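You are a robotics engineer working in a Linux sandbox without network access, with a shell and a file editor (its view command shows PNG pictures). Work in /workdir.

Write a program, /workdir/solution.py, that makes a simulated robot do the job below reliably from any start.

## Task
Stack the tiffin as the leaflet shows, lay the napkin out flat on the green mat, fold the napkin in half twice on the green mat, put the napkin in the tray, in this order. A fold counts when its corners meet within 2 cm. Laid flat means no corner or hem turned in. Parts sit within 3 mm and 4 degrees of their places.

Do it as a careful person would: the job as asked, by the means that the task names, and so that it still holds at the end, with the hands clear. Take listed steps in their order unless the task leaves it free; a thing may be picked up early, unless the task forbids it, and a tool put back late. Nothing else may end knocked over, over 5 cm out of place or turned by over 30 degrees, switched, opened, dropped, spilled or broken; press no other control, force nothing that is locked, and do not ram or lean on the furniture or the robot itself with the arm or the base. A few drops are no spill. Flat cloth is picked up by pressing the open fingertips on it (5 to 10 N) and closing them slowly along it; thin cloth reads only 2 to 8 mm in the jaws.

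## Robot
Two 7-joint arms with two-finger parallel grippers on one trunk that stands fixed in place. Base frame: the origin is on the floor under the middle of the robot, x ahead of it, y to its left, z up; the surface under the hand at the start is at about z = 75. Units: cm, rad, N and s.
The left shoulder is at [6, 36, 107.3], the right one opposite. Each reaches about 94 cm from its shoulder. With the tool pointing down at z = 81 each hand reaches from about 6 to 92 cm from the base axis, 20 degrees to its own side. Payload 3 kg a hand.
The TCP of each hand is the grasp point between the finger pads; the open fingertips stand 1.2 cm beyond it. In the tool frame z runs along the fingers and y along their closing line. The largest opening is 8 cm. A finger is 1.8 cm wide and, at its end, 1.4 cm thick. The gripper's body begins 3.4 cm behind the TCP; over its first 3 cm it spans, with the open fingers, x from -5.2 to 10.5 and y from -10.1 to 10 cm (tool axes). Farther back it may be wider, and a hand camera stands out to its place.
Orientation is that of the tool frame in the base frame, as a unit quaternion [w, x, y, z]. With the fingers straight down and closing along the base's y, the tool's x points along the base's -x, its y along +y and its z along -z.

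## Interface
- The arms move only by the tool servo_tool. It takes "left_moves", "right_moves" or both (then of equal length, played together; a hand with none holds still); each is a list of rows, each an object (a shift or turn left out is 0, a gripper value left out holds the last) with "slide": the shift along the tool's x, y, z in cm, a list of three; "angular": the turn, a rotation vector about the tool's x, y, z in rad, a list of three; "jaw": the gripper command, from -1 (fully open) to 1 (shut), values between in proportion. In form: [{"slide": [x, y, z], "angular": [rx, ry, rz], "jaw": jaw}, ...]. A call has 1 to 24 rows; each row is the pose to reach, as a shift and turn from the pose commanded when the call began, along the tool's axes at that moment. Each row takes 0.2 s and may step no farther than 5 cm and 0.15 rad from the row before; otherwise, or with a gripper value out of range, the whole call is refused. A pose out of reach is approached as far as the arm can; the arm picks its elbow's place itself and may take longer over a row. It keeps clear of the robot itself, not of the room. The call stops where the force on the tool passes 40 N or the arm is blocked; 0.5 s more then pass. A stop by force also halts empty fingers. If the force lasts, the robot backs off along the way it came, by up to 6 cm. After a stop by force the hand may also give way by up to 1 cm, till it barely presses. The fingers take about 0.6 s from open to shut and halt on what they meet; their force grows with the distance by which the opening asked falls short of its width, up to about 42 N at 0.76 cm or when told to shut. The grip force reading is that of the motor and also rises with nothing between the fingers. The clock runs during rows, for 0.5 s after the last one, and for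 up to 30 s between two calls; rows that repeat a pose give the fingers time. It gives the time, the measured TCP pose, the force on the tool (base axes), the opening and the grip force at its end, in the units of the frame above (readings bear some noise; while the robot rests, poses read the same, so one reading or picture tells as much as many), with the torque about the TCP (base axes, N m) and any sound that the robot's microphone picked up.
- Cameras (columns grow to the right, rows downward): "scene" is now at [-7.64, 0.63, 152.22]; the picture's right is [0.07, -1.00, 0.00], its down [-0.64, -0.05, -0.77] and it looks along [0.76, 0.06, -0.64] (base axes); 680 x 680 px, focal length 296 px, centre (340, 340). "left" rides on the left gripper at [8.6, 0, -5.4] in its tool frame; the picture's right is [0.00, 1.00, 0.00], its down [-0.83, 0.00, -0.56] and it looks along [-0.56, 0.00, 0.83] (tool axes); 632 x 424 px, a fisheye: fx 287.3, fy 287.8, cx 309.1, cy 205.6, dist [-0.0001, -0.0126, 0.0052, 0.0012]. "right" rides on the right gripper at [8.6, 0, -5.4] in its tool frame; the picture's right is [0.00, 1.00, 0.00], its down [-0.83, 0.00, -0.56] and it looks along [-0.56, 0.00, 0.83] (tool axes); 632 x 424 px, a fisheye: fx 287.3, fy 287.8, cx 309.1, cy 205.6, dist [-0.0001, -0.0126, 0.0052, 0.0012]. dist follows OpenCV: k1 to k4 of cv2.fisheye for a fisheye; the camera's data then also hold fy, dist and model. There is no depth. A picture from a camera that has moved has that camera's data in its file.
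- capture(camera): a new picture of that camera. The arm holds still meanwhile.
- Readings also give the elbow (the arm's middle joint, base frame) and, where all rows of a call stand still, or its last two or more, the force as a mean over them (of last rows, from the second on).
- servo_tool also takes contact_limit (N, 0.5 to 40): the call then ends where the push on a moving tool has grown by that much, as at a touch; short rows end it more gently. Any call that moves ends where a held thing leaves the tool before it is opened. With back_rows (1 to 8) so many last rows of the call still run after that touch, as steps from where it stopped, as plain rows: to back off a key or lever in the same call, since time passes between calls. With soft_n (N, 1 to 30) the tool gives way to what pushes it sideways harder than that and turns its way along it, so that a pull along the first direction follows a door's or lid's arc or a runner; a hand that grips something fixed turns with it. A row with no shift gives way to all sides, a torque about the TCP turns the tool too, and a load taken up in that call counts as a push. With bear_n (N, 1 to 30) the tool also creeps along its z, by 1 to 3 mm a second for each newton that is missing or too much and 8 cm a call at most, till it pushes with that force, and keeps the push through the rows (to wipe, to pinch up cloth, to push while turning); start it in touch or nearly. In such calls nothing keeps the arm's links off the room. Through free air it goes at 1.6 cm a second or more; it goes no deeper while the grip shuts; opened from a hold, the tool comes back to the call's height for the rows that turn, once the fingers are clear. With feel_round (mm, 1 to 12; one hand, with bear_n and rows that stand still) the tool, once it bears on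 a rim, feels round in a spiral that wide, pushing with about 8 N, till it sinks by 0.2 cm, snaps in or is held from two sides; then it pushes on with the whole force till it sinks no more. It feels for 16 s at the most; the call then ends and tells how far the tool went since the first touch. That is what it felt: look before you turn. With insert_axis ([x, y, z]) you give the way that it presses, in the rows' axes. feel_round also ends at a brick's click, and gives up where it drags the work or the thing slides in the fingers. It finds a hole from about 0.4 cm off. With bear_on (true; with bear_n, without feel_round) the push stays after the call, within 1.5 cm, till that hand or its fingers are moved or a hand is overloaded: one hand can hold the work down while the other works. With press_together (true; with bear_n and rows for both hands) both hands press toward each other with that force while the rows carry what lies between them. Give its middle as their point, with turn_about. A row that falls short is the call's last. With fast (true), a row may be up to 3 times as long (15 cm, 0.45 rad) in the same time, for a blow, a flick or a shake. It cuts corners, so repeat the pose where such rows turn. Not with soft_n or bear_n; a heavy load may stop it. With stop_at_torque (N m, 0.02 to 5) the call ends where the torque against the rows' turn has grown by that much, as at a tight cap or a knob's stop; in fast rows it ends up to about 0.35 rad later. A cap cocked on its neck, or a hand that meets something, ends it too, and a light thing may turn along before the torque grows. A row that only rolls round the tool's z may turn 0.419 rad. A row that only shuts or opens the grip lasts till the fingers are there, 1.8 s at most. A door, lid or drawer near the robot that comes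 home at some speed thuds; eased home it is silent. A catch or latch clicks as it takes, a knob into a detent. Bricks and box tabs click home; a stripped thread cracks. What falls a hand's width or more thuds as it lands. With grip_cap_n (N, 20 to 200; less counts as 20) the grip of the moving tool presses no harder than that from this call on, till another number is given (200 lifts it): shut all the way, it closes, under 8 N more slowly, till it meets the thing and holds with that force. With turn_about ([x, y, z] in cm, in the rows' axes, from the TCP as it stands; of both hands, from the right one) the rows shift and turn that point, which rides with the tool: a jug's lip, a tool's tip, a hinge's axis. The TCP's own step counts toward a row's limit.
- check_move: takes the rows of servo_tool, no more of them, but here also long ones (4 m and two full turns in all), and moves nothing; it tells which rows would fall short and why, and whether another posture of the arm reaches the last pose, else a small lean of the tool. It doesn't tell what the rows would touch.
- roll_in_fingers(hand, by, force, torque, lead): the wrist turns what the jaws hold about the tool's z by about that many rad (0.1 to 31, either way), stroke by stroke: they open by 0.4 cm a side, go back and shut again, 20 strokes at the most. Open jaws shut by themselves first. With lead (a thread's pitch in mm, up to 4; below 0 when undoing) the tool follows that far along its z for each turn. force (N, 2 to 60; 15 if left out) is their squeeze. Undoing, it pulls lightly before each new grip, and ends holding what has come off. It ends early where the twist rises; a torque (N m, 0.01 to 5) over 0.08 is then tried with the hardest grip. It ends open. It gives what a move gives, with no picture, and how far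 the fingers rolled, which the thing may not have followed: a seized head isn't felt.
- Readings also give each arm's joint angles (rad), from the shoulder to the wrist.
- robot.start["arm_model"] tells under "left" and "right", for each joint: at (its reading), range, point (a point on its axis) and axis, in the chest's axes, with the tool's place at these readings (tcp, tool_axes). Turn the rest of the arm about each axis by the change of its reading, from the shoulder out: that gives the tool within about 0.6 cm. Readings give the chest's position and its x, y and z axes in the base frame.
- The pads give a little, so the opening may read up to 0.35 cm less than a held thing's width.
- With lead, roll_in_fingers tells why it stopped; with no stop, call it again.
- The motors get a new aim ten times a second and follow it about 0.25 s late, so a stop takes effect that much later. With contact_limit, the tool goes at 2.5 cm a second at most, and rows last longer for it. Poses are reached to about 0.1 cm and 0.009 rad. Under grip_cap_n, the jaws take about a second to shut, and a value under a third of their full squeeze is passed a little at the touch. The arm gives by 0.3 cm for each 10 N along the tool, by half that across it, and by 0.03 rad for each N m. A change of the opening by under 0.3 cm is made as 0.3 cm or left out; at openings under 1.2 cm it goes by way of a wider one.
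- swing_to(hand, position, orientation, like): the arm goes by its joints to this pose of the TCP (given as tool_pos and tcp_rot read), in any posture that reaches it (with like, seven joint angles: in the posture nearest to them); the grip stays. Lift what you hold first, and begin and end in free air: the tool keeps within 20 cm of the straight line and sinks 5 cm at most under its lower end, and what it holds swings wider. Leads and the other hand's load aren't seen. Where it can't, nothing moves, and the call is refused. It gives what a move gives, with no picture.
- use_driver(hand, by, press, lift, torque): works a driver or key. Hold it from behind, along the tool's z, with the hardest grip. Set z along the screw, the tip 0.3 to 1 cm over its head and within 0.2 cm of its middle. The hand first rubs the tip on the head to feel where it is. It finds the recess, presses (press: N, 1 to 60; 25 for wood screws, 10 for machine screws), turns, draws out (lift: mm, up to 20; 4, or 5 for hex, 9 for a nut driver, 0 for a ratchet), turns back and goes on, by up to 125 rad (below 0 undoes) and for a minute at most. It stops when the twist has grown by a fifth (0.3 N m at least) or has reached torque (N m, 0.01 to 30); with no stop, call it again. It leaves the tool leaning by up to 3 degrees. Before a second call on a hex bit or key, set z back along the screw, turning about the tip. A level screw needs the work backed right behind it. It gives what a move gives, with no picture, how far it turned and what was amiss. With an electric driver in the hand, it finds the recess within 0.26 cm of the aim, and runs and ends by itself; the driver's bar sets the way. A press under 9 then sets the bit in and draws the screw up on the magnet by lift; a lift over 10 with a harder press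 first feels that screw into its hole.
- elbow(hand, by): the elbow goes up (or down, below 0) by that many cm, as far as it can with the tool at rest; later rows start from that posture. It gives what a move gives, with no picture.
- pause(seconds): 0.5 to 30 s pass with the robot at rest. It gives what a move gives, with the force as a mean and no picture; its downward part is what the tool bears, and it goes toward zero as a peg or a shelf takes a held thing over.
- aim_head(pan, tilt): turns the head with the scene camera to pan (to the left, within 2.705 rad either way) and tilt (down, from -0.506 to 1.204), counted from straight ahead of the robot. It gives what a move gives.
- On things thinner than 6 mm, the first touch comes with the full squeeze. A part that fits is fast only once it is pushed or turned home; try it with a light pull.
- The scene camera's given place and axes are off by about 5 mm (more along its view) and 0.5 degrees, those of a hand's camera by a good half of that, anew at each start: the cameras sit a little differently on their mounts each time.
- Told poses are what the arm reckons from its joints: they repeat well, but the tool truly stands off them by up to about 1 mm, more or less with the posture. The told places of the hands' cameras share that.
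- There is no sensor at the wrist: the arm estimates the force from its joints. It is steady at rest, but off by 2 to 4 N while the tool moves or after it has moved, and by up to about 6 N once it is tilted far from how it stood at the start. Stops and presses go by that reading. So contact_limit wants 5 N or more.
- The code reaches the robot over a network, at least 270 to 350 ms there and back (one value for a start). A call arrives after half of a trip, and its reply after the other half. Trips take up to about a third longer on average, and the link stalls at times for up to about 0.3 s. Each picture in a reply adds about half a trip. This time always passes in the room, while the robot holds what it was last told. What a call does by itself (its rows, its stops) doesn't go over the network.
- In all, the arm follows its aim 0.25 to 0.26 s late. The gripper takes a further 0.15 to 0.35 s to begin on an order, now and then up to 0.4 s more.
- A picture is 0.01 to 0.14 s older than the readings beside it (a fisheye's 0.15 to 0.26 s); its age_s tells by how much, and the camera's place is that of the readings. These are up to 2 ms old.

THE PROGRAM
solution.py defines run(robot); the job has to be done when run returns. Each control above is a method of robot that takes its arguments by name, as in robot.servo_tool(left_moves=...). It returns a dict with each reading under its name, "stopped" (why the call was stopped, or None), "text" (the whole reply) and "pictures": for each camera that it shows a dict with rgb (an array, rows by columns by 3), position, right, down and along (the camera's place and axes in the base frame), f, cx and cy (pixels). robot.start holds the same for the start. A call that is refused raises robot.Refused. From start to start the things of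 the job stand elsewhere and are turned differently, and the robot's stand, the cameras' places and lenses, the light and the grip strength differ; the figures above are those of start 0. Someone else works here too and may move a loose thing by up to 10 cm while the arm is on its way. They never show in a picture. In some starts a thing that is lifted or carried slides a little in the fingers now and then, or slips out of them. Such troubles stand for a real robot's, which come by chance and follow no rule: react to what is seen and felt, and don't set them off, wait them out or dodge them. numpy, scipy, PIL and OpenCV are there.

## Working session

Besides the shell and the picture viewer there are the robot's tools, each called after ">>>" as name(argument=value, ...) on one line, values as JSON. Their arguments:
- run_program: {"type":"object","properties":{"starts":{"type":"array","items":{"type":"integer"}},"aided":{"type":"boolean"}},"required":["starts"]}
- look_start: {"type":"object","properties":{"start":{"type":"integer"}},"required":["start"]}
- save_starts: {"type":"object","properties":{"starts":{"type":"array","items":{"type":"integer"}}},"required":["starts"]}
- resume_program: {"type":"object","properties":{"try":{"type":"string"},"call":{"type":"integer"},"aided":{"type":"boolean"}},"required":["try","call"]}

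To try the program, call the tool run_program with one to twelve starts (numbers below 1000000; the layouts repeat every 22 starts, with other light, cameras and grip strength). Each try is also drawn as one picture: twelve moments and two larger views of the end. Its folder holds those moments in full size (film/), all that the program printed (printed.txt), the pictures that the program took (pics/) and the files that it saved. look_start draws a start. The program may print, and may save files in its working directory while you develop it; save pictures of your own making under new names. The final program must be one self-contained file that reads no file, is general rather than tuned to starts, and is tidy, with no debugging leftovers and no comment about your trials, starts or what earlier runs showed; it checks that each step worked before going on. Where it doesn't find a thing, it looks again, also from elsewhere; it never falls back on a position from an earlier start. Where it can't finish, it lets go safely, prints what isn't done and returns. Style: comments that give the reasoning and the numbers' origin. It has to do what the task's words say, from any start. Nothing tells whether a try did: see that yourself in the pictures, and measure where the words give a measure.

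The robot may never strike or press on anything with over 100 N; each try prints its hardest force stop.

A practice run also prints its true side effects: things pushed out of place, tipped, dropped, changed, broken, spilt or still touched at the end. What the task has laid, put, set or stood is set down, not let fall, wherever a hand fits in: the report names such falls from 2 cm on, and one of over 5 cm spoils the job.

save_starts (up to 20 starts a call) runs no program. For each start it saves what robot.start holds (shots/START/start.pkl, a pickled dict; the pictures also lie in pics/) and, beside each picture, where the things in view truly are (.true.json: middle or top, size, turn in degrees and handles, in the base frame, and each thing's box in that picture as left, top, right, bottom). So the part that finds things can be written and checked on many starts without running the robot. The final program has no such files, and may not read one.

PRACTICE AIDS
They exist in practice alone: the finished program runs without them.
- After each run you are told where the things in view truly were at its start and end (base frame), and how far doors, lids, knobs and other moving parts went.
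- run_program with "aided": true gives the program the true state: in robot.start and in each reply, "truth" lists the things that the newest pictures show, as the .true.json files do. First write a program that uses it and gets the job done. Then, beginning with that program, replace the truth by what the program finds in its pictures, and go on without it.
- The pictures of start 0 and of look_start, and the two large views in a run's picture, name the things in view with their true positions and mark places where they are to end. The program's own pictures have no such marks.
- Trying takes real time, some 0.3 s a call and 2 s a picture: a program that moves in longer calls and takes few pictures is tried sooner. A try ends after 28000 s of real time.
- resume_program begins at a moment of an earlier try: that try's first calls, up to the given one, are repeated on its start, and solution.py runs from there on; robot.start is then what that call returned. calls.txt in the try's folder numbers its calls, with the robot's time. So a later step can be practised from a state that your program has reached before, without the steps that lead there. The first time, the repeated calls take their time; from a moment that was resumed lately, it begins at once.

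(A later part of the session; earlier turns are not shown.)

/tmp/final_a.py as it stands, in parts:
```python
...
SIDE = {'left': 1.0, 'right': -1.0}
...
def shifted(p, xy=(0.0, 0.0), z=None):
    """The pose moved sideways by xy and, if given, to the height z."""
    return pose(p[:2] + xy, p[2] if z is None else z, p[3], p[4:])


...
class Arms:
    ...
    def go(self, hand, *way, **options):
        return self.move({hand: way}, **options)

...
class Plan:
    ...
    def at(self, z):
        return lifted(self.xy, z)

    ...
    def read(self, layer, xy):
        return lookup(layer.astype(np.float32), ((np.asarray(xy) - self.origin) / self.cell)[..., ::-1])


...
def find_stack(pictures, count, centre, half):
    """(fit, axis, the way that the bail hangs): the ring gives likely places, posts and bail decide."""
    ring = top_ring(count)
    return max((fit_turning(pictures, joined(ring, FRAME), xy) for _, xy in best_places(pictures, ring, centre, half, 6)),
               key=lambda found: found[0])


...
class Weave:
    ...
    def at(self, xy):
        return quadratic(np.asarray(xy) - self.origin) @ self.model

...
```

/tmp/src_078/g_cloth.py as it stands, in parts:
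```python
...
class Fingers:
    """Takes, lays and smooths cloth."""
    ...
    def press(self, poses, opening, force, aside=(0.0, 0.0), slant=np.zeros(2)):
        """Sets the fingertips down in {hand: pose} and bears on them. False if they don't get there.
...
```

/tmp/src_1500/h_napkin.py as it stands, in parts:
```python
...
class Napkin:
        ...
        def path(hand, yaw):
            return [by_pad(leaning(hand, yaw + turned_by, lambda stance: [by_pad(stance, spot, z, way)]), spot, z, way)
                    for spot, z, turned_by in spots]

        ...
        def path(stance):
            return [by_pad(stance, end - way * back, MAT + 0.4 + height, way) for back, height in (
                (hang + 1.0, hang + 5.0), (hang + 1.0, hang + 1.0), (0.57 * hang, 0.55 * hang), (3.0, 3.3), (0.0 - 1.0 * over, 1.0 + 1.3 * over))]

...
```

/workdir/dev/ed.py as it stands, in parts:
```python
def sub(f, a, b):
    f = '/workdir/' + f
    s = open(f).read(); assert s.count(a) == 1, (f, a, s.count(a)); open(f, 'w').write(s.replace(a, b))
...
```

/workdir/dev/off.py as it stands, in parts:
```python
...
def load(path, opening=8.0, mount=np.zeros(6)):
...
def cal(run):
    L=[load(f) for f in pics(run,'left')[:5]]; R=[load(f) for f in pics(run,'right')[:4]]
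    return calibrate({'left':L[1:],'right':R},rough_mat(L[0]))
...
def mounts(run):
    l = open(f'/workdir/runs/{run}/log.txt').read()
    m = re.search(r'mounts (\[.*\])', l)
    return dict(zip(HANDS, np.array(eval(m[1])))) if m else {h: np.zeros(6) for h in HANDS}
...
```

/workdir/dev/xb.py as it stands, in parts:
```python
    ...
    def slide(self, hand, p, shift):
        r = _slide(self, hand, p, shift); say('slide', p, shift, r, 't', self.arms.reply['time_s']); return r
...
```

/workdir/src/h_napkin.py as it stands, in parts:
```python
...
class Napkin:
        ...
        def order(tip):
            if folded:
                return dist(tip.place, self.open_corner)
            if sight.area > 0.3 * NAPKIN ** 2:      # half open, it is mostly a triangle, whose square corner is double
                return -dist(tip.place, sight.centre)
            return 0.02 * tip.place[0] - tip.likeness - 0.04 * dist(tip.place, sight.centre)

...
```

View /workdir/runs/079_start199/film.png

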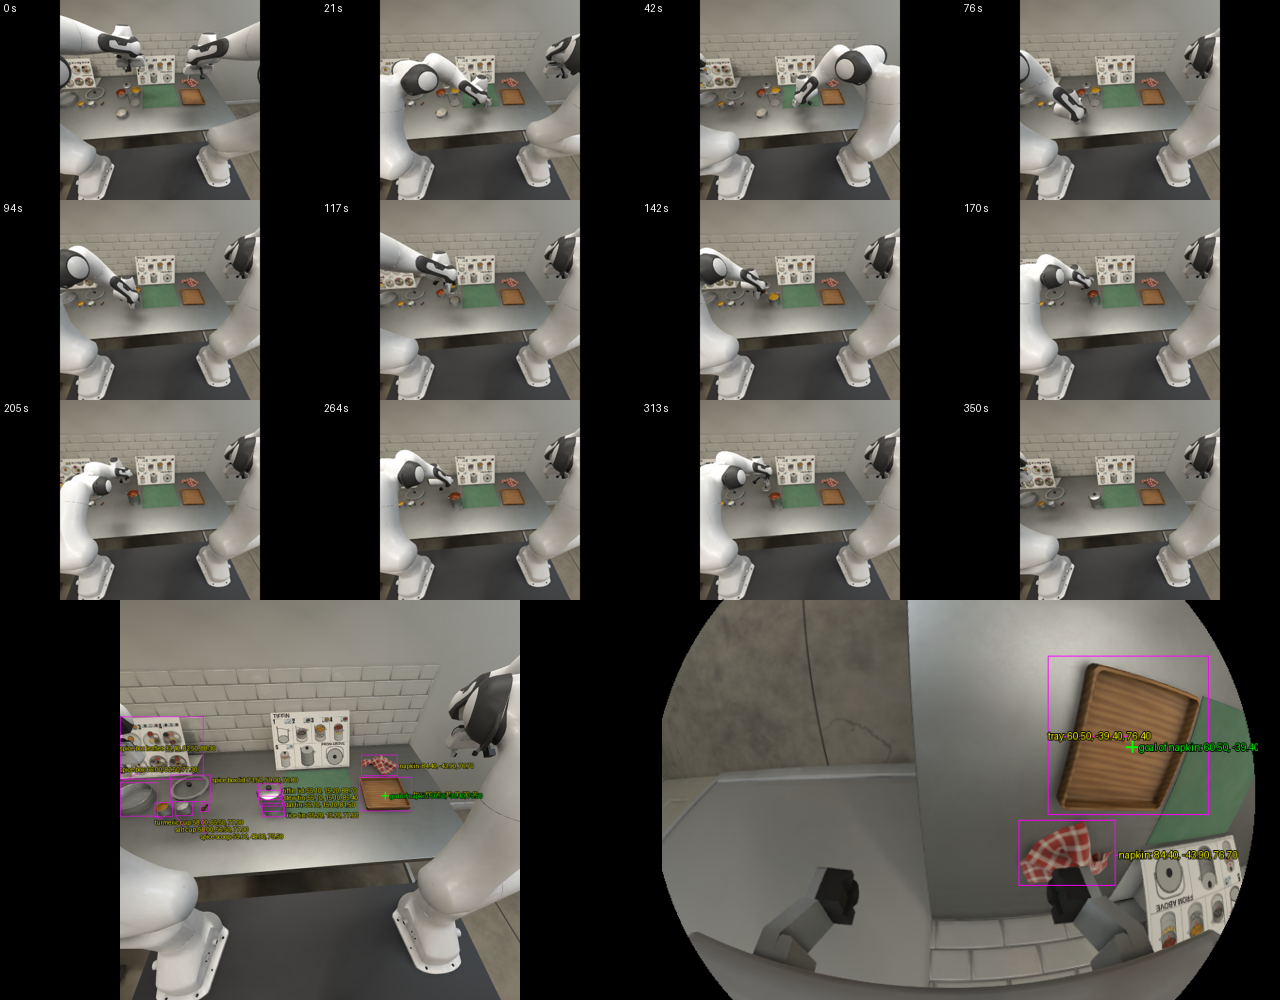

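```bash
cd /workdir; cat src/a_core.py | sed -n '60,330p'
```

```text
def shifted(p, xy=(0.0, 0.0), z=None):
    """The pose moved sideways by xy and, if given, to the height z."""
    return pose(p[:2] + xy, p[2] if z is None else z, p[3], p[4:])


def tool_axes(p):
    turn = Rotation.from_rotvec([p[5], -p[4], 0.0]) * Rotation.from_rotvec([0.0, 0.0, p[3]])
    return turn.as_matrix() * [-1.0, 1.0, -1.0]


def pose_from(position, quaternion, yaw_near):
    axes = Rotation.from_quat([*quaternion[1:], quaternion[0]]).as_matrix()
    lean = unit(axes[:2, 2]) * math.acos(np.clip(-axes[2, 2], -1, 1))
    upright = Rotation.from_rotvec([-lean[1], lean[0], 0.0]).as_matrix() @ axes
    return pose(position, position[2], nearest_turn(bearing(-upright[:2, 0]), yaw_near), lean)


# ---------------------------------------------------------------- motion

class Arms:
    """Moves the hands through poses in the base frame."""

    def __init__(self, robot):
        self.robot = robot
        self.at = {hand: np.zeros(6) for hand in HANDS}
        self.shut = {hand: False for hand in HANDS}
        self.note(robot.start)

    def note(self, reply):
        self.reply = reply
        for hand in HANDS:
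            self.at[hand] = pose_from(reply[hand + '_tool_pos'], reply[hand + '_tcp_rot'], self.at[hand][3])
        return reply

    def call(self, control, goals, **arguments):
        """Calls a control that takes the hands to {hand: pose}. False if it was refused or stopped."""
        try:
            reply = control(**arguments)
        except self.robot.Refused:
            return False
        self.at.update(goals)       # these tell how far round the wrists have gone
        return not self.note(reply)['stopped']

    def width(self, hand):
        return self.reply[hand + '_gripper_width']

    def holds(self, hand):
        """Shut on nothing the jaws read 0; cloth or a tin's wall keeps them 1.5 mm or more apart."""
        return self.shut[hand] and self.width(hand) > 0.05

    def play(self, rows, **options):
        """Plays {hand: [(pose, opening or None), ...]}. False if a call was stopped."""
        lead_in = self.between([self.at[hand] for hand in rows], [path[0][0] for path in rows.values()], 4.6)[:-1]
        rows = {hand: [(poses[i], None) for poses in lead_in] + list(rows[hand]) for i, hand in enumerate(rows)}
        base = {hand: self.at[hand] for hand in rows}
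        for first in range(0, len(next(iter(rows.values()))), 24):
            moves = {}
            for hand, path in rows.items():
                axes = tool_axes(base[hand])
                moves[hand + '_moves'] = part = []
                for p, opening in path[first:first + 24]:
                    part.append({'slide': (axes.T @ (p[:3] - base[hand][:3])).tolist(),
                                 'angular': Rotation.from_matrix(axes.T @ tool_axes(p)).as_rotvec().tolist()})
                    if opening is not None:
                        part[-1]['jaw'] = float(np.clip(1 - opening / 4, -1, 1))
                        self.shut[hand] = opening == 0
                base[hand] = p
            if not self.call(self.robot.servo_tool, base, **moves, **options):
                return False
        return True

    @staticmethod
    def between(start, end, step):
        """The hands' poses on the way from start to end, in steps that a row can take."""
        start, change = np.array(start), np.array(end) - start
        shift = np.linalg.norm(change[:, :3], axis=1).max()
        turn = (np.abs(change[:, 3]) + np.linalg.norm(change[:, 4:], axis=1)).max()
        count = max(1, math.ceil(shift / step - 1e-6), math.ceil(turn / 0.14 - 1e-6))
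        return [start + change * k / count for k in range(1, count + 1)]

    def move(self, ways, step=4.5, opening=None, **options):
        """Takes the hands through {hand: [pose, ...]}, in rows of up to `step` cm. True if they got there.

        The hands pass their n-th poses together. The last row is drawn out, so that the arm has
        settled when the call ends and its reading can stand for the commanded pose.
        """
        points = [np.array([self.at[hand] for hand in ways])]
        for leg in range(max(len(way) for way in ways.values())):
            points += self.between(points[-1], [way[min(leg, len(way) - 1)] for way in ways.values()], step)
        last = points[-1] - points[-2]
        if np.abs(last[:, :3]).max() > 1.0 or np.abs(last[:, 3:]).max() > 0.04:
            points[-1:] = [points[-1] - last * rest for rest in (0.4, 0.1, 0.0)]
        return self.play({hand: [(p[i], opening) for p in points[1:]] for i, hand in enumerate(ways)}, **options) \
            and all(dist(self.at[hand][:3], way[-1][:3]) < 2.0 for hand, way in ways.items())

    def go(self, hand, *way, **options):
        return self.move({hand: way}, **options)

    def rise(self, hands, z, **options):
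        return self.move({hand: [shifted(self.at[hand], z=max(z, self.at[hand][2]))] for hand in hands}, **options)

    def touch(self, hands, z):
        """Lowers the hands to z at most, 1.5 cm a second, till they meet something. True if they did."""
        return not self.move({hand: [shifted(self.at[hand], z=z)] for hand in hands}, step=0.3, contact_limit=5)

    def jaws(self, hands, *openings, **options):
        return self.play({hand: [(self.at[hand], opening) for opening in openings] for hand in hands}, **options)
```

```bash
cd /workdir; cat > /tmp/an7.py <<'EOF'
import sys; sys.path.insert(0,'/workdir/dev')
from off import *
run='079_start199'; mat,mounts,q=cal(run)
for ns in ((73,75,77),(89,91,93),(105,107,109)):
    P=[load('/workdir/runs/%s/pics/%03d_left.png'%(run,n),mount=mounts['left']) for n in ns]
    print(ns,find_stack(P,3,np.array([57.,16.]),(8,8)))
EOF
OMP_NUM_THREADS=1 timeout 60 python3 /tmp/an7.py; ls runs/079_start199/pics | tr '\n' ' ' | sed 's/[0-9]*_[a-z]*.json//g'
cat > /tmp/an8.py <<'EOF'
import glob,re,os,numpy as np
np.set_printoptions(suppress=True,precision=1,linewidth=200)
for d in sorted(glob.glob('/workdir/runs/07[3-7]_*')):
    if not os.path.exists(d+'/log.txt'): continue
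    C=None;sq=None;stage=None;row=''
    for l in open(d+'/log.txt'):
        m=re.match(r'  pic(\d+) \w t\d+ (.*?) open',l)
        if m:
            C=np.array([[float(v) for v in p.split(',')] for p in m[2].split()])
        if l.startswith('square'):
            b=re.findall(r'\[([^\]]*)\]',l); sq=np.array(b[1].split(),float) if len(b)>1 else None
        if l.startswith('> fold_across') and C is not None:
            c=C[:,:2].mean(0); order=[int(np.argmax((C[:,:2]-c)@w)) for w in ((-1,1),(1,1),(1,-1),(-1,-1))]  # NL FL FR NR
            row='%s gaps NL %.1f FL %.1f FR %.1f NR %.1f z %s'%(os.path.basename(d),sq[0],sq[3],sq[2],sq[1],C[order,2]) if sq is not None else os.path.basename(d); stage=1
        if stage==1 and l.startswith('strip'):
            row+=' | F1 L %s R %s'%((C[order[1]]-C[order[0]])[:2],(C[order[2]]-C[order[3]])[:2]); stage=2
        if stage==2 and l.startswith('> fold_along'):
            row+=' | ir L %s R %s'%((C[order[1]]-C[order[0]])[:2],(C[order[2]]-C[order[3]])[:2]); stage=3
        if stage==3 and re.match(r'(PASS|REJECT|LENIENT) 2',l):
            print(row,'| F2',(C[order,:2]-np.median(C[:,:2],0)).ravel(),l[:4]); stage=None
EOF
python3 /tmp/an8.py | sed 's/  */ /g; s/_start/:/'
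```

```text
 000_left.png  000_right.png  000_scene.png  003_left.png  006_left.png  009_left.png  011_left.png  014_left.png  018_right.png  021_right.png  024_right.png  026_right.png  030_left.png  033_left.png  035_left.png  038_left.png  043_left.png  054_left.png  057_left.png  062_left.png  070_left.png  072_left.png  077_left.png  085_left.png  096_left.png  099_left.png  101_left.png  112_left.png  116_left.png  118_left.png  120_left.png  131_left.png  134_left.png  137_left.png  139_left.png  150_left.png  152_left.png  156_left.png  162_left.png 076:178 gaps NL 0.7 FL 0.2 FR 0.8 NR 1.1 z [0.1 1.6 0.1 0.1] | F1 L [-0.4 -0.7] R [ 1. -1.] | ir L [ 0.2 -0.4] R [ 1.1 -1. ] | F2 [ 0.1 0.1 -0.1 -0.2 0.3 -0.2 -0.7 1.2] PASS
076:180 gaps NL 0.6 FL 0.7 FR 0.5 NR 0.8 z [1. 0.7 0.6 1.6] | F1 L [ 0.6 -1.5] R [ 1.4 -2.1] | ir L [ 0.7 -0.9] R [ 1.3 -2. ] | F2 [ 0.2 0.3 -0.2 -0.4 0.2 -0.3 -0.8 2. ] PASS
076:182 gaps NL 0.7 FL 0.1 FR 0.8 NR 0.8 z [0.1 1.4 0.1 1. ] | F1 L [ 0.2 -0.9] R [ 0.1 -0.6] | ir L [ 0.2 -1. ] R [-0.1 -0.4] | F2 [ 3.4 20.4 -4. 1.4 0.1 -1.3 -0. -1.4] REJE
076:184 gaps NL 0.2 FL 0.4 FR 1.2 NR 0.4 z [0.1 1.2 0.2 0.2] | F1 L [ 0.5 -1.8] R [-0.1 -0.9] | ir L [ 0.9 -1.5] R [-0.2 -0.8] | F2 [ 0.2 15.9 0. 1.1 0. -1.6 -0.1 -1.1] REJE
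076:184 gaps NL 0.4 FL 2.7 FR 1.5 NR 0.6 z [0.5 0.2 1.3 0.9] | F1 L [ 0.2 -1.6] R [0.3 1.6] | ir L [ 0.6 -0.4] R [0.4 1.1] | F2 [ -0.2 0.9 0.1 1.4 -1.1 -0.9 2.6 -19.5] REJE
076:185 gaps NL 0.3 FL 0.8 FR 0.5 NR 0.4 z [0.7 0.4 0.5 0.8] | F1 L [ 0.5 -0.4] R [ 0.3 -0.9] | ir L [ 0.6 -0.6] R [ 0.4 -0.5] | F2 [-0.2 0.1 0.2 -0.1 -0.2 1. 0.2 -0.6] PASS
076:185 gaps NL 0.5 FL 0.5 FR 0.5 NR 0.9 z [0.6 1. 1. 0.1] | F1 L [ 1.1 -1.2] R [ 0.1 -1.3] | ir L [ 1.4 -1.3] R [-0.1 -1.1] | F2 [ 0.2 0.1 0.6 0.5 -0.2 -1.1 -0.2 -0.1] PASS
076:186 gaps NL 0.8 FL 0.7 FR 1.3 NR 0.6 z [0.1 0.1 0.1 0.1] | F1 L [0.7 0.9] R [-0.5 1.1] | ir L [1.1 1. ] R [-0.9 1.5] | F2 [-0.5 -1.2 0.9 0.1 -1.8 0.1 0.6 -0. ] PASS
076:188 gaps NL 0.3 FL 0.4 FR 0.5 NR 0.6 z [0.1 1.3 0.5 0.6] | F1 L [-0.5 0.5] R [1.2 1.3] | ir L [-0.5 0.5] R [1.4 1.2] | F2 [ 0. -0.2 0.1 0.3 -0.2 0.2 -0.1 -0.2] PASS
076:190 gaps NL 0.9 FL 0.7 FR 0.4 NR 0.0 z [0.1 0.8 0.7 0.1] | F1 L [ 0.9 -2. ] R [ 0.4 -1. ] | ir L [ 1.4 -1.8] R [ 0.4 -0.9] | F2 [ 0.1 0.3 -0. -0.3 0.1 -0.5 -0.1 1. ] REJE
076:190 gaps NL 0.4 FL 0.9 FR 0.5 NR 1.1 z [0.1 0.9 0.1 0.1] | F1 L [ 0.3 -1.4] R [ 0.4 -1.3] | ir L [ 0.4 -1.3] R [ 0.4 -0.7] | F2 [ 0.2 -0.1 -3.3 3.7 0.2 -0.7 -0.2 0.1] PASS
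076:192 gaps NL 0.7 FL 1.1 FR 0.2 NR 0.2 z [0.1 0.1 0.5 0.1] | F1 L [0.4 0. ] R [0.4 0. ] | ir L [ 0.3 -0.2] R [0.3 0.1] | F2 [-0.2 0. 0.2 0. -0.8 0.6 0.3 -0.4] PASS
076:197 gaps NL 0.4 FL 0.5 FR 0.3 NR 0.8 z [0.9 1.7 0.9 0.1] | F1 L [-0.6 0.1] R [0.9 0.5] | ir L [-0.4 0.1] R [0.9 0.5] | F2 [ 0.3 -0.6 0.4 -0.2 -0.4 0.5 -0.5 0.2] PASS
076:199 gaps NL 0.3 FL 0.7 FR 0.9 NR 0.9 z [0.1 1.5 0.1 0.1] | F1 L [ 0.7 -1. ] R [ 1.6 -1.1] | ir L [ 0.6 -0.9] R [ 1.2 -0.1] | F2 [ 0.6 0.4 -0.1 -0.9 0.2 0. -1. 0. ] PASS
076:217 gaps NL 0.9 FL 1.1 FR 2.2 NR 0.3 z [0.3 0.1 0.1 0.2] | F1 L [0.7 0.4] R [-0.2 1.4] | ir L [0.2 0.2] R [-0.6 1.7] | F2 [ 0.1 0. 0.2 0.5 -0.3 0. -0. -0.4] PASS
077:182 gaps NL 0.5 FL 0.4 FR 0.3 NR 0.4 z [0.3 0.5 0.6 0.9] | F1 L [0.3 0.7] R [1.2 1. ] | ir L [0. 0.9] R [1.4 1.3] | F2 [ 0.1 0.1 0.3 0.9 -0.1 -0.2 -0.1 -0.1] PASS
077:184 gaps NL 0.7 FL 0.4 FR 0.2 NR 0.0 z [0.1 0.7 0.8 0.7] | F1 L [ 0.8 -0.8] R [ 0.2 -0.1] | ir L [ 0.7 -1.1] R [ 0.1 -0.1] | F2 [ 0.6 0.4 0.2 0. -0.2 -0.2 -0.3 -0.1] PASS
077:185 gaps NL 0.2 FL 0.4 FR 0.6 NR 0.8 z [1.5 0.5 0.7 1.2] | F1 L [3.2 1.3] R [0.8 1.2] | ir L [3.4 1. ] R [0.7 1. ] | F2 [-3.1 -0.5 0.2 1. -0. 0.2 0. -0.2] PASS
077:188 gaps NL 0.7 FL 0.2 FR 0.2 NR 0.3 z [0.1 1.2 1.6 1.1] | F1 L [0. 0.] R [-0.6 1.5] | ir L [0. 0.3] R [0.4 1.1] | F2 [-0.2 -0.3 0.3 0.5 -0.2 0.3 0.2 -0.6] PASS
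077:204 gaps NL 0.5 FL 0.4 FR 0.1 NR 0.7 z [0.1 0.6 0.7 1.3] | F1 L [ 0.4 -0.1] R [0.6 0. ] | ir L [ 0.2 -0.2] R [0.3 0.2] | F2 [ 0.1 -0.2 0.3 0.2 -0.1 0.4 -0.7 -0.9] PASS
077:207 gaps NL 0.5 FL 0.3 FR 0.6 NR 0.8 z [0.2 1.3 0.1 1. ] | F1 L [ 0. -0.8] R [ 0.5 -0.8] | ir L [ 0.2 -0.8] R [ 0.5 -0.6] | F2 [-0. 0.2 0.1 -0.1 -0.1 0.1 0.9 -1.7] PASS
077:210 gaps NL 0.6 FL 0.2 FR 0.6 NR 0.8 z [0.2 1.4 0.2 0.3] | F1 L [ 0.6 -0.1] R [ 1.2 -1. ] | ir L [0.4 0. ] R [ 0.7 -0.3] | F2 [-0.2 -0.5 0.4 0.5 -2.2 0.5 0.2 -1.1] REJE
077:214 gaps NL 0.8 FL 0.8 FR 0.7 NR 0.1 z [1.7 0.1 1.3 1.1] | F1 L [0.2 0.9] R [-1.2 0.6] | ir L [0.4 0.1] R [-0.5 0.6] | F2 [-0.5 -0.1 -0. 0.1 0. 0.1 0.2 -0.4] PASS
Traceback (most recent call last):
  File "/tmp/an7.py", line 5, in <module>
    P=[load('/workdir/runs/%s/pics/%03d_left.png'%(run,n),mount=mounts['left']) for n in ns]
       ~~~~^^^^^^^^^^^^^^^^^^^^^^^^^^^^^^^^^^^^^^^^^^^^^^^^^^^^^^^^^^^^^^^^^^^^
  File "/workdir/dev/off.py", line 8, in load
    d = json.load(open(path + '.json'))
                  ~~~~^^^^^^^^^^^^^^^^
FileNotFoundError: [Errno 2] No such file or directory: '/workdir/runs/079_start199/pics/073_left.json'
```

```bash
cd /workdir; ls; wc -l solution.py src/*; diff solution.py /tmp/final_a.py && echo same; cat dev/mka.sh
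```

```text
dev
pics
runs
shots
solution.py
src
start0
v
  1890 solution.py
   168 src/a_core.py
   225 src/b_camera.py
    69 src/c_find.py
   129 src/d_cell.py
   263 src/e_tiffin.py
   247 src/f_sight.py
   259 src/g_cloth.py
   513 src/h_napkin.py
    17 src/z_main.py
  3780 total
same
#!/bin/bash
cd /workdir; cat src/*.py $(for x in "$@"; do echo dev/$x.py; done) > solution.py; python3 -c "import ast;ast.parse(open('solution.py').read())"; python3 -m pyflakes solution.py 2>/dev/null | head
```

```bash
cd /workdir; grep -n "def draw_lid_nearer" -A70 src/e_tiffin.py; grep -n "def slide" -A45 src/*.py | head -120
```

```text
138:    def draw_lid_nearer(self):
139-        """If the lid lies too far off for an upright grip, slides it towards where the tins stood.
140-
141-        The shut fingers bear on it between rim and knob, 2.9 short of its middle, where it is 1.4 high.
142-        """
143-        hand, xy, plan = self.hand, self.places['lid'], self.plan('lid')
144-        if plan and not plan[0][4:].any():
145-            return
146-        out, wanted = azimuth(hand, xy), self.cell.mat[:2] + (11.0, 35.0 * SIDE[hand]) - xy
147-        for length, lean, aside in itertools.product((14.0, 8.0), np.arange(0.0, 0.75, 0.1), (0.0, 0.4, -0.4)):
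148-            shift = unit(wanted) * min(length, np.linalg.norm(wanted))
149-            for turn in sorted(np.arange(-3.0, 1.7, 0.25), key=abs):
150-                p = by_pad(pose((0, 0), 0, out + turn * SIDE[hand], heading(out + aside) * lean),
151-                           xy - heading(out) * 2.9, TABLE + 1.4, heading(out))
152-                if all(reaches(hand, q) and stretch(hand, q) < 70.0 and self.cell.clearance(q, 0.0, ignore=('lid',)) > 0.7
153-                       for q in (shifted(p, shift * share) for share in (0.0, 0.3, 0.6, 1.0))):
154-                    if Fingers(self.cell).slide(hand, p, shift):
155-                        self.places['lid'] = xy + shift
156-                    return
157-
158-    def take(self, name):
159-        """Looks at the part from just above, follows it if it has moved, and grips it. Gives the plan, or None."""
160-        arms, hand, kind = self.arms, self.hand, kind_of(name)
161-        for _ in range(3):
162-            plan = self.plan(name)
163-            if plan is None:
164-                return None
165-            take, yaw_in = plan
166-            self.cell.travel(hand, shifted(take, z=take[2] + 5), opening=kind.opening)
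167-            picture = self.cell.picture(hand)
168-            fit, xy = best_places([picture], kind.rim, self.places[name], 2.0, z=TABLE + kind.height)[0]
169-            if fit < 0.27:
170-                return None
171-            shift, self.places[name] = xy - self.places[name], xy
172-            if np.linalg.norm(shift) < 0.8:
173-                take = shifted(take, shift)
174-                if arms.go(hand, shifted(take, z=take[2] + 3), take, step=1.0, contact_limit=6):
175-                    arms.jaws([hand], 0, 0)
176-                    if arms.holds(hand):
177-                        return take, yaw_in
178-                    arms.jaws([hand], kind.opening)
179-                return None
180-        return None
181-
182-    def put_on(self, name):
183-        """Takes the part to the carrier and sets it in. True if it is then seen in its place."""
184-        arms, hand, kind = self.arms, self.hand, kind_of(name)
185-        plan = self.take(name)
186-        if plan is None:
187-            return False
188-        take, yaw_in = plan
189-        rim = turned(lifted(self.places.pop(name), TABLE + kind.height) - take[:3], yaw_in - take[3])
190-        put = pose(self.axis - rim[:2], TABLE + FLOOR + NEST * self.count + kind.grip, yaw_in,
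191-                   turned(lifted(take[4:], 0.0), yaw_in - take[3]))
192-        if not (self.cell.travel(hand, shifted(put, z=OVER), step=2.5) and self.set_in(put, kind, rim)):
193-            if arms.holds(hand):
194-                self.cell.travel(hand, shifted(take, z=take[2] + 3), step=2.5)
195-                arms.touch([hand], take[2] - 1.0)
196-            self.let_go(kind)
197-            return False
198-        self.let_go(kind)
199-        fit, xy = best_places([self.cell.picture(hand)], top_ring(self.count + 1), self.axis, 1.5)[0]
200-        if fit < 0.27 or dist(xy, self.axis) > 0.8:
201-            return False
202-        # Only a shift beyond a part's play in its seat (1.5 mm) means that the carrier has moved.
203-        self.axis = self.axis + unit(xy - self.axis) * max(dist(xy, self.axis) - 0.15, 0.0)
204-        self.count += 1
205-        self.note_obstacles()
206-        return True
207-
208-    def press_home(self):
src/g_cloth.py:240:    def slide(self, hand, p, shift):
src/g_cloth.py-241-        """Bears down with the shut fingers in this pose and moves on by `shift`. False if they don't get there."""
src/g_cloth.py-242-        if not self.press({hand: p}, 0.0, 5):
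src/g_cloth.py-243-            return False
src/g_cloth.py-244-        self.arms.go(hand, shifted(self.arms.at[hand], shift), step=0.6, bear_n=5)
src/g_cloth.py-245-        self.arms.rise([hand], p[2] + 4.3, step=1.5, opening=1.5)
src/g_cloth.py-246-        return True
src/g_cloth.py-247-
src/g_cloth.py-248-    def put_down(self, hands=HANDS):
src/g_cloth.py-249-        """Lowers whatever the hands hold to the mat, lets go and takes them out of the way."""
src/g_cloth.py-250-        arms = self.arms
src/g_cloth.py-251-        for hand in sorted(hands, key=arms.holds):
src/g_cloth.py-252-            if arms.holds(hand) and arms.at[hand][2] > TABLE + 8 and not arms.holds(OTHER[hand]) or \
src/g_cloth.py-253-                    arms.holds(hand) and hand == 'left' and arms.at[hand][1] > self.cell.mat[1] + 12:
src/g_cloth.py-254-                low = pose(self.cell.mat[:2] - (12, 0), MAT + 3.0, azimuth(hand, self.cell.mat[:2]))
src/g_cloth.py-255-                arms.go(hand, within_reach(hand, arms.at[hand][:2], TABLE + 40, arms.at[hand][3]),
src/g_cloth.py-256-                        within_reach(hand, low[:2] + (12, 0), TABLE + 40, low[3]), low, step=3.0)
src/g_cloth.py-257-            if arms.holds(hand) or arms.at[hand][2] < TABLE + 8:
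src/g_cloth.py-258-                self.let_go(hand)
src/g_cloth.py-259-            self.cell.park(hand)
```

```bash
cd /workdir; cp -r src /tmp/src_before_lid; python3 - <<'E'
exec(open('/workdir/dev/ed.py').read())
sub('src/g_cloth.py','''    def slide(self, hand, p, shift):
        """Bears down with the shut fingers in this pose and moves on by `shift`. False if they don't get there."""
        if not self.press({hand: p}, 0.0, 5):
            return False
        self.arms.go(hand, shifted(self.arms.at[hand], shift), step=0.6, bear_n=5)
''','''    def slide(self, hand, p, shift, force=5):
        """Bears down with the shut fingers in this pose and moves on by `shift`. False if they don't get there."""
        if not self.press({hand: p}, 0.0, force):
            return False
        self.arms.go(hand, shifted(self.arms.at[hand], shift), step=0.6, bear_n=force)
''')
sub('src/e_tiffin.py','''        The shut fingers bear on it between rim and knob, 2.9 short of its middle, where it is 1.4 high.
''','''        The shut fingers bear on it between rim and knob, 2.9 short of its middle, where it is 1.4 high.
        They bear with 10 N, as the force reading of a leaning hand may be 6 N off.
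''')
sub('src/e_tiffin.py',"self.cell.mat[:2] + (11.0, 35.0 * SIDE[hand]) - xy","self.cell.mat[:2] + (15.0, 35.0 * SIDE[hand]) - xy")
sub('src/e_tiffin.py',"""        for length, lean, aside in itertools.product((14.0, 8.0), np.arange(0.0, 0.75, 0.1), (0.0, 0.4, -0.4)):
""","""        for room, length, lean, aside in itertools.product((2.0, 0.7), (14.0, 8.0), np.arange(0.0, 0.75, 0.1), (0.0, 0.4, -0.4)):
""")
sub('src/e_tiffin.py',"ignore=('lid',)) > 0.7","ignore=('lid',)) > room")
sub('src/e_tiffin.py',"Fingers(self.cell).slide(hand, p, shift):","Fingers(self.cell).slide(hand, p, shift, force=10):")
E
grep -n "def press" -A32 src/g_cloth.py; cat dev/xb.py; dev/mka.sh xb
```

```text
109:    def press(self, poses, opening, force, aside=(0.0, 0.0), slant=np.zeros(2)):
110-        """Sets the fingertips down in {hand: pose} and bears on them. False if they don't get there.
111-
112-        Over the last 1.5 of their way down they move sideways by `slant`, which rolls a fold that way.
113-        """
114-        arms, hands, low = self.arms, list(poses), 0.5 if slant.any() else 1.2
115-        if not self.approach({hand: shifted(p, -slant, p[2] + 5.0) for hand, p in poses.items()}, opening, aside):
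116-            return False
117-        if arms.move({hand: [shifted(p, -slant, p[2] + 2.0), shifted(p, z=p[2] + low)] for hand, p in poses.items()},
118-                     step=1.0, contact_limit=8):
119-            arms.touch(hands, min(p[2] for p in poses.values()) - 0.8)
120-        return all(arms.at[hand][2] < p[2] + 3.0 for hand, p in poses.items()) \
121-            and arms.jaws(hands, None, None, None, bear_n=force)
122-
123-    def gather(self, poses, opening, drifts, aside=(0.0, 0.0)):
124-        """Presses the open fingers on the cloth and shuts them slowly. True if every hand then holds some.
125-
126-        A hand follows its drift by half of what it closes: so the pad on that side stays where it is.
127-        The jaws go in steps of 0.3, and from 1.3 in one, as they cannot make finer ones.
128-        """
129-        arms = self.arms
130-
131-        def closed(hand, start, width):
132-            return shifted(arms.at[hand], drifts[hand] * (start - width) / 2 * (start > 1.3))
133-
134-        if not self.press(poses, opening, 7, aside):
135-            return False
136-        for _ in range(6):
137-            width = max(arms.width(hand) for hand in poses)
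138-            widths = [*np.arange(width - 0.3, 1.3, -0.3)[:21], 0, 0, 0]
139-            if not arms.play({hand: [(closed(hand, width, w), w) for w in widths] for hand in poses}, bear_n=7):
140-                arms.jaws(poses, None, None, None, None, bear_n=7)      # a stop takes the push off
141-            elif max(arms.width(hand) for hand in poses) < 0.6:


_run = run
def run(robot):
    if not robot.start.get('truth'):
        return _run(robot)
    import os, re, traceback
    m = re.search(r'start(\d+)', os.getcwd()); start = int(m[1]) if m else 0
    def say(*a): print(*[np.round(x, 2) if isinstance(x, (np.ndarray, float)) else x for x in a])
    state = {'pushed': False}
    _put_on, _slide, _draw = Tiffin.put_on, Fingers.slide, Tiffin.draw_lid_nearer
    def slide(self, hand, p, shift):
        r = _slide(self, hand, p, shift); say('slide', p, shift, r, 't', self.arms.reply['time_s']); return r
    def draw(self):
        plan = self.plan('lid'); say('draw', self.places['lid'], plan[0] if plan else None); _draw(self)
    def put_on(self, name):
        if self.arms.reply['time_s'] > 330: raise GiveUp('dev time')
        if name == 'lid' and not state['pushed']:
            state['pushed'] = True
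            hand, xy = self.hand, self.places['lid']
            for length in (10.0, 8.0, 6.0):
                shift = heading((0.0, 0.35, 0.7, 0.2)[start % 4]) * length; out = bearing(shift)
                for lean in np.arange(0.0, 0.75, 0.1):
                    for turn in sorted(np.arange(-3.0, 1.7, 0.25), key=abs):
                        p = by_pad(pose((0, 0), 0, out + turn, heading(azimuth(hand, xy + shift)) * lean), xy - heading(out) * 2.6, TABLE + 1.4, heading(out))
                        if all(reaches(hand, q) and stretch(hand, q) < 70.0 and self.cell.clearance(q, 0.0, ignore=('lid',)) > 0.7 for q in (shifted(p, shift * s) for s in (0, 0.5, 1))):
                            say('push from', xy); Fingers(self.cell).slide(hand, p, shift); return False
        at = self.places[name]; r = _put_on(self, name); say('put_on', name, at, r, 't', self.arms.reply['time_s']); return r
    def finish(self): raise GiveUp('dev end')
    Tiffin.put_on, Fingers.slide, Tiffin.draw_lid_nearer, Napkin.finish = put_on, slide, draw, finish
    _run(robot)
```

```bash
cd /workdir; sed -i 's/def slide(self, hand, p, shift):/def slide(self, hand, p, shift, **kw):/; s/r = _slide(self, hand, p, shift);/r = _slide(self, hand, p, shift, **kw);/; s/> 330: raise/> 300: raise/' dev/xb.py; dev/mka.sh xb; tail -22 solution.py | head -8
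```

```text
    state = {'pushed': False}
    _put_on, _slide, _draw = Tiffin.put_on, Fingers.slide, Tiffin.draw_lid_nearer
    def slide(self, hand, p, shift, **kw):
        r = _slide(self, hand, p, shift, **kw); say('slide', p, shift, r, 't', self.arms.reply['time_s']); return r
    def draw(self):
        plan = self.plan('lid'); say('draw', self.places['lid'], plan[0] if plan else None); _draw(self)
    def put_on(self, name):
        if self.arms.reply['time_s'] > 300: raise GiveUp('dev time')
```

>>> run_program(starts=[184,199,221,185], aided=true)

```text
start 184: the program ran to its end; ended at 258 s after 102 calls; force stops 0; side effects: none; picture: runs/080_start184/film.png
truly, at the start (base frame, cm): rice tin middle [56.4, 41.8, 77.3], turned -64.0 degrees; dal tin middle [71.3, 27.9, 77.3], turned -89.0 degrees; stew tin middle [71.3, 40.2, 77.3], turned -90.0 degrees; tiffin lid middle [85.7, 38.0, 76.7], turned -92.0 degrees; napkin middle [84.3, -33.9, 76.7], its own corners [[83.0, -24.0, 75.3], [88.5, -30.8, 75.1], [91.6, -40.3, 75.1], [76.8, -33.1, 75.1]], 26% lying open; green mat top [66.5, 2.5, 75.2], turned 90.0 degrees; tray top [61.4, -33.6, 75.5], turned -87.0 degrees; tiffin carrier middle [58.7, 27.0, 82.0], turned -90.0 degrees; tray middle [61.4, -33.6, 76.4], turned -87.0 degrees; tiffin leaflet middle [93.7, 4.5, 88.3], turned -90.0 degrees; spice scoop middle [59.0, 58.0, 75.5], turned -20.0 degrees
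truly, at the end (base frame, cm): rice tin middle [57.7, 27.3, 77.6], turned -79.0 degrees; dal tin middle [57.8, 27.3, 81.5], turned 96.0 degrees; stew tin middle [57.8, 27.3, 85.4], turned -71.0 degrees; tiffin lid middle [57.9, 27.3, 88.7], turned -36.0 degrees; napkin middle [84.3, -33.9, 76.7], its own corners [[83.0, -24.0, 75.3], [88.5, -30.8, 75.1], [91.6, -40.3, 75.1], [76.8, -33.1, 75.1]], 26% lying open; green mat top [66.5, 2.5, 75.2], turned 90.0 degrees; tray top [61.4, -33.6, 75.5], turned -87.0 degrees; salt cup middle [58.0, 66.5, 77.0], turned -90.0 degrees; turmeric cup middle [58.0, 75.5, 77.0], turned -90.0 degrees; spice scoop middle [59.0, 58.0, 75.5], turned -20.0 degrees; spice box lid middle [73.5, 69.0, 76.8], turned -90.0 degrees; spice box middle [66.0, 92.5, 77.3], turned -90.0 degrees; tray middle [61.4, -33.6, 76.4], turned -87.0 degrees
put_on rice tin [56.45 41.64] True t 100.8
put_on dal tin [71.35 27.94] True t 135.1
put_on stew tin [71.25 40.04] True t 168.2
push from [85.7  37.99]
slide [ 8.242e+01  3.798e+01  7.793e+01 -2.750e+00  6.000e-01  1.000e-02] [10.  0.] False t 175.7
draw [85.7  37.99] [85.7  37.99 78.   -0.86  0.13 -0.15]
slide [8.280e+01 3.792e+01 7.760e+01 3.000e-02 0.000e+00 0.000e+00] [-4.15 -0.5 ] True t 214.5
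put_on lid [81.55 37.49] True t 245.0
Giving up: dev end.
Not done, or not within measure: laying the napkin flat; the first fold; the second fold; laying the folded napkin in the tray.

start 199: the program ran to its end; ended at 258 s after 100 calls; force stops 0; side effects: none; picture: runs/080_start199/film.png
truly, at the start (base frame, cm): rice tin middle [45.2, 27.4, 77.3], turned -92.0 degrees; dal tin middle [71.8, 16.8, 77.3], turned -92.0 degrees; stew tin middle [69.9, 31.5, 77.3], turned -76.0 degrees; tiffin lid middle [84.2, 28.3, 76.7], turned -78.0 degrees; napkin middle [84.4, -43.9, 76.7], its own corners [[83.0, -34.0, 75.3], [88.5, -40.8, 75.1], [91.6, -50.3, 75.1], [76.8, -43.1, 75.1]], 26% lying open; green mat top [66.6, -7.5, 75.2], turned 90.0 degrees; tray top [60.5, -39.4, 75.5], turned -93.0 degrees; tiffin carrier middle [58.7, 17.0, 82.0], turned -90.0 degrees; tray middle [60.5, -39.4, 76.4], turned -93.0 degrees; tiffin leaflet middle [93.7, -5.5, 88.3], turned -90.0 degrees
truly, at the end (base frame, cm): rice tin middle [57.3, 16.9, 77.6], turned -99.0 degrees; dal tin middle [57.4, 16.9, 81.5], turned 6.0 degrees; stew tin middle [57.4, 16.9, 85.4], turned -78.0 degrees; tiffin lid middle [57.4, 17.0, 88.7], turned -18.0 degrees; napkin middle [84.4, -43.9, 76.7], its own corners [[83.0, -34.0, 75.3], [88.5, -40.8, 75.1], [91.6, -50.3, 75.1], [76.8, -43.1, 75.1]], 26% lying open; green mat top [66.6, -7.5, 75.2], turned 90.0 degrees; tray top [60.5, -39.4, 75.5], turned -93.0 degrees; turmeric cup middle [58.0, 65.5, 77.0], turned -90.0 degrees; salt cup middle [58.0, 56.5, 77.0], turned -90.0 degrees; spice box lid middle [73.5, 59.0, 76.8], turned -90.0 degrees; spice scoop middle [59.0, 48.0, 75.5], turned -20.0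 degrees; spice box middle [66.0, 82.5, 77.3], turned -90.0 degrees; tray middle [60.5, -39.4, 76.4], turned -93.0 degrees; spice box leaflet middle [93.4, 82.5, 88.3], turned -90.0 degrees
put_on rice tin [45.32 27.46] True t 102.6
put_on dal tin [71.92 16.91] True t 136.3
put_on stew tin [69.97 31.46] True t 165.2
push from [84.32 28.36]
slide [ 8.120e+01  2.788e+01  7.790e+01 -5.000e-02  5.000e-01 -3.000e-02] [9.8  1.99] True t 182.8
draw [85.12 34.86] [85.12 34.86 78.   -0.99  0.11 -0.17]
slide [ 8.222e+01  3.490e+01  7.760e+01 -1.000e-02  0.000e+00 -0.000e+00] [-3.5 -7.3] True t 218.0
put_on lid [81.62 27.56] True t 244.2
Giving up: dev end.
Not done, or not within measure: laying the napkin flat; the first fold; the second fold; laying the folded napkin in the tray.

start 221: the program ran to its end; ended at 332 s after 126 calls; force stops 0; side effects: none; picture: runs/080_start221/film.png
truly, at the start (base frame, cm): rice tin middle [45.2, 27.4, 77.3], turned -92.0 degrees; dal tin middle [71.8, 16.8, 77.3], turned -92.0 degrees; stew tin middle [69.9, 31.5, 77.3], turned -76.0 degrees; tiffin lid middle [84.2, 28.3, 76.7], turned -78.0 degrees; napkin middle [84.4, -43.9, 76.7], its own corners [[83.0, -34.0, 75.3], [88.5, -40.8, 75.1], [91.6, -50.3, 75.1], [76.8, -43.1, 75.1]], 26% lying open; green mat top [66.6, -7.5, 75.2], turned 90.0 degrees; tray top [60.5, -39.4, 75.5], turned -93.0 degrees; tiffin carrier middle [58.7, 17.0, 82.0], turned -90.0 degrees; spice scoop middle [59.0, 48.0, 75.5], turned -20.0 degrees; tray middle [60.5, -39.4, 76.4], turned -93.0 degrees; salt cup middle [58.0, 56.5, 77.0], turned -90.0 degrees
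truly, at the end (base frame, cm): rice tin middle [57.5, 16.7, 77.6], turned -87.0 degrees; dal tin middle [57.5, 16.7, 81.5], turned 17.0 degrees; stew tin middle [57.5, 16.6, 85.4], turned -64.0 degrees; tiffin lid middle [73.6, 23.4, 76.7], turned -55.0 degrees; napkin middle [84.4, -43.9, 76.7], its own corners [[83.0, -34.0, 75.3], [88.5, -40.8, 75.1], [91.6, -50.3, 75.1], [76.8, -43.1, 75.1]], 26% lying open; green mat top [66.6, -7.5, 75.2], turned 90.0 degrees; tray top [60.5, -39.4, 75.5], turned -93.0 degrees; turmeric cup middle [58.0, 65.5, 77.0], turned -90.0 degrees; salt cup middle [58.0, 56.5, 77.0], turned -90.0 degrees; spice box lid middle [73.5, 59.0, 76.8], turned -90.0 degrees; spice scoop middle [59.0, 48.0, 75.5], turned -20.0 degrees; spice box middle [66.0, 82.5, 77.3], turned -90.0 degrees; tray middle [60.5, -39.4, 76.4], turned -93.0 degrees; cardamom cup middle [58.0, 99.5, 77.0], turned -90.0 degrees; cumin cup middle [67.0, 99.5, 77.0], turned -90.0 degrees; spice box leaflet middle [93.4, 82.5, 88.3], turned -90.0 degrees
put_on rice tin [45.37 27.28] True t 102.5
put_on dal tin [71.92 16.93] True t 136.2
put_on stew tin [69.92 31.48] True t 165.5
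push from [84.22 28.38]
slide [ 8.132e+01  2.751e+01  7.787e+01  3.500e-01  4.000e-01 -2.000e-02] [9.39 3.43] True t 184.1
draw [93.07 31.78] [93.07 31.78 78.   -2.94  0.59  0.12]
slide [ 8.971e+01  3.194e+01  7.787e+01 -2.550e+00  4.000e-01 -2.000e-02] [-11.45  -4.3 ] True t 219.6
put_on lid [81.62 27.48] False t 226.8
draw [90.12 29.88] [ 9.012e+01  2.988e+01  7.800e+01 -2.940e+00  3.900e-01  8.000e-02]
slide [ 8.699e+01  3.011e+01  7.776e+01 -7.000e-02  2.000e-01 -1.000e-02] [-8.5 -2.4] True t 261.9
put_on lid [81.62 27.48] False t 279.1
draw [81.42 27.33] [81.42 27.33 78.   -0.99  0.   -0.  ]
put_on lid [81.42 27.33] False t 311.1
draw [73.62 23.43] [73.62 23.43 78.   -2.81 -0.   -0.  ]
Giving up: dev time.
Not done, or not within measure: stacking the tiffin; laying the napkin flat; the first fold; the second fold; laying the folded napkin in the tray.

start 185: the program ran to its end; ended at 312 s after 119 calls; force stops 1, the hardest at 41 N; side effects: none; picture: runs/080_start185/film.png
truly, at the start (base frame, cm): rice tin middle [54.0, 51.2, 77.3], turned -81.0 degrees; dal tin middle [71.9, 36.9, 77.3], turned -95.0 degrees; stew tin middle [67.6, 55.0, 77.3], turned -85.0 degrees; tiffin lid middle [86.3, 44.0, 76.7], turned -101.0 degrees; napkin middle [84.3, -23.9, 76.7], its own corners [[83.0, -14.0, 75.3], [88.5, -20.8, 75.1], [91.6, -30.3, 75.1], [76.8, -23.1, 75.1]], 26% lying open; green mat top [66.5, 12.5, 75.2], turned 90.0 degrees; tray top [60.3, -21.1, 75.5], turned -99.0 degrees; tiffin carrier middle [58.7, 37.0, 82.0], turned -90.0 degrees; tray middle [60.3, -21.1, 76.4], turned -99.0 degrees
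truly, at the end (base frame, cm): rice tin middle [58.0, 37.0, 77.6], turned -106.0 degrees; dal tin middle [58.0, 37.0, 81.5], turned -9.0 degrees; stew tin middle [58.0, 37.0, 85.4], turned -88.0 degrees; tiffin lid middle [58.0, 37.0, 88.7], turned -72.0 degrees; napkin middle [84.3, -23.9, 76.7], its own corners [[83.0, -14.0, 75.3], [88.5, -20.8, 75.1], [91.6, -30.3, 75.1], [76.8, -23.1, 75.1]], 26% lying open; green mat top [66.5, 12.5, 75.2], turned 90.0 degrees; tray top [60.3, -21.1, 75.5], turned -99.0 degrees; spice scoop middle [59.0, 68.0, 75.5], turned -20.0 degrees; salt cup middle [58.0, 76.5, 77.0], turned -90.0 degrees; turmeric cup middle [58.0, 85.5, 77.0], turned -90.0 degrees; spice box lid middle [73.5, 79.0, 76.8], turned -90.0 degrees; tiffin carrier middle [58.6, 37.0, 82.0], turned -90.0 degrees
put_on rice tin [54.1  51.16] True t 104.5
put_on dal tin [72.   37.06] True t 137.7
put_on stew tin [67.6  54.96] True t 167.4
push from [86.35 44.16]
slide [ 8.334e+01  4.320e+01  7.790e+01 -1.400e+00  5.000e-01  6.000e-02] [7.51 2.74] True t 183.1
draw [93.8  46.81] None
slide [90.37 46.61 77.9   0.37  0.48 -0.14] [-12.15   0.7 ] True t 224.7
put_on lid [81.65 47.51] False t 231.2
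draw [92.65 46.81] [ 9.265e+01  4.681e+01  7.800e+01 -3.070e+00  6.000e-01  4.000e-02]
slide [89.33 46.58 77.87 -1.88  0.38 -0.11] [-11.    0.7] True t 266.7
put_on lid [81.65 47.51] True t 298.9
Giving up: dev end.
Not done, or not within measure: laying the napkin flat; the first fold; the second fold; laying the folded napkin in the tray.
```

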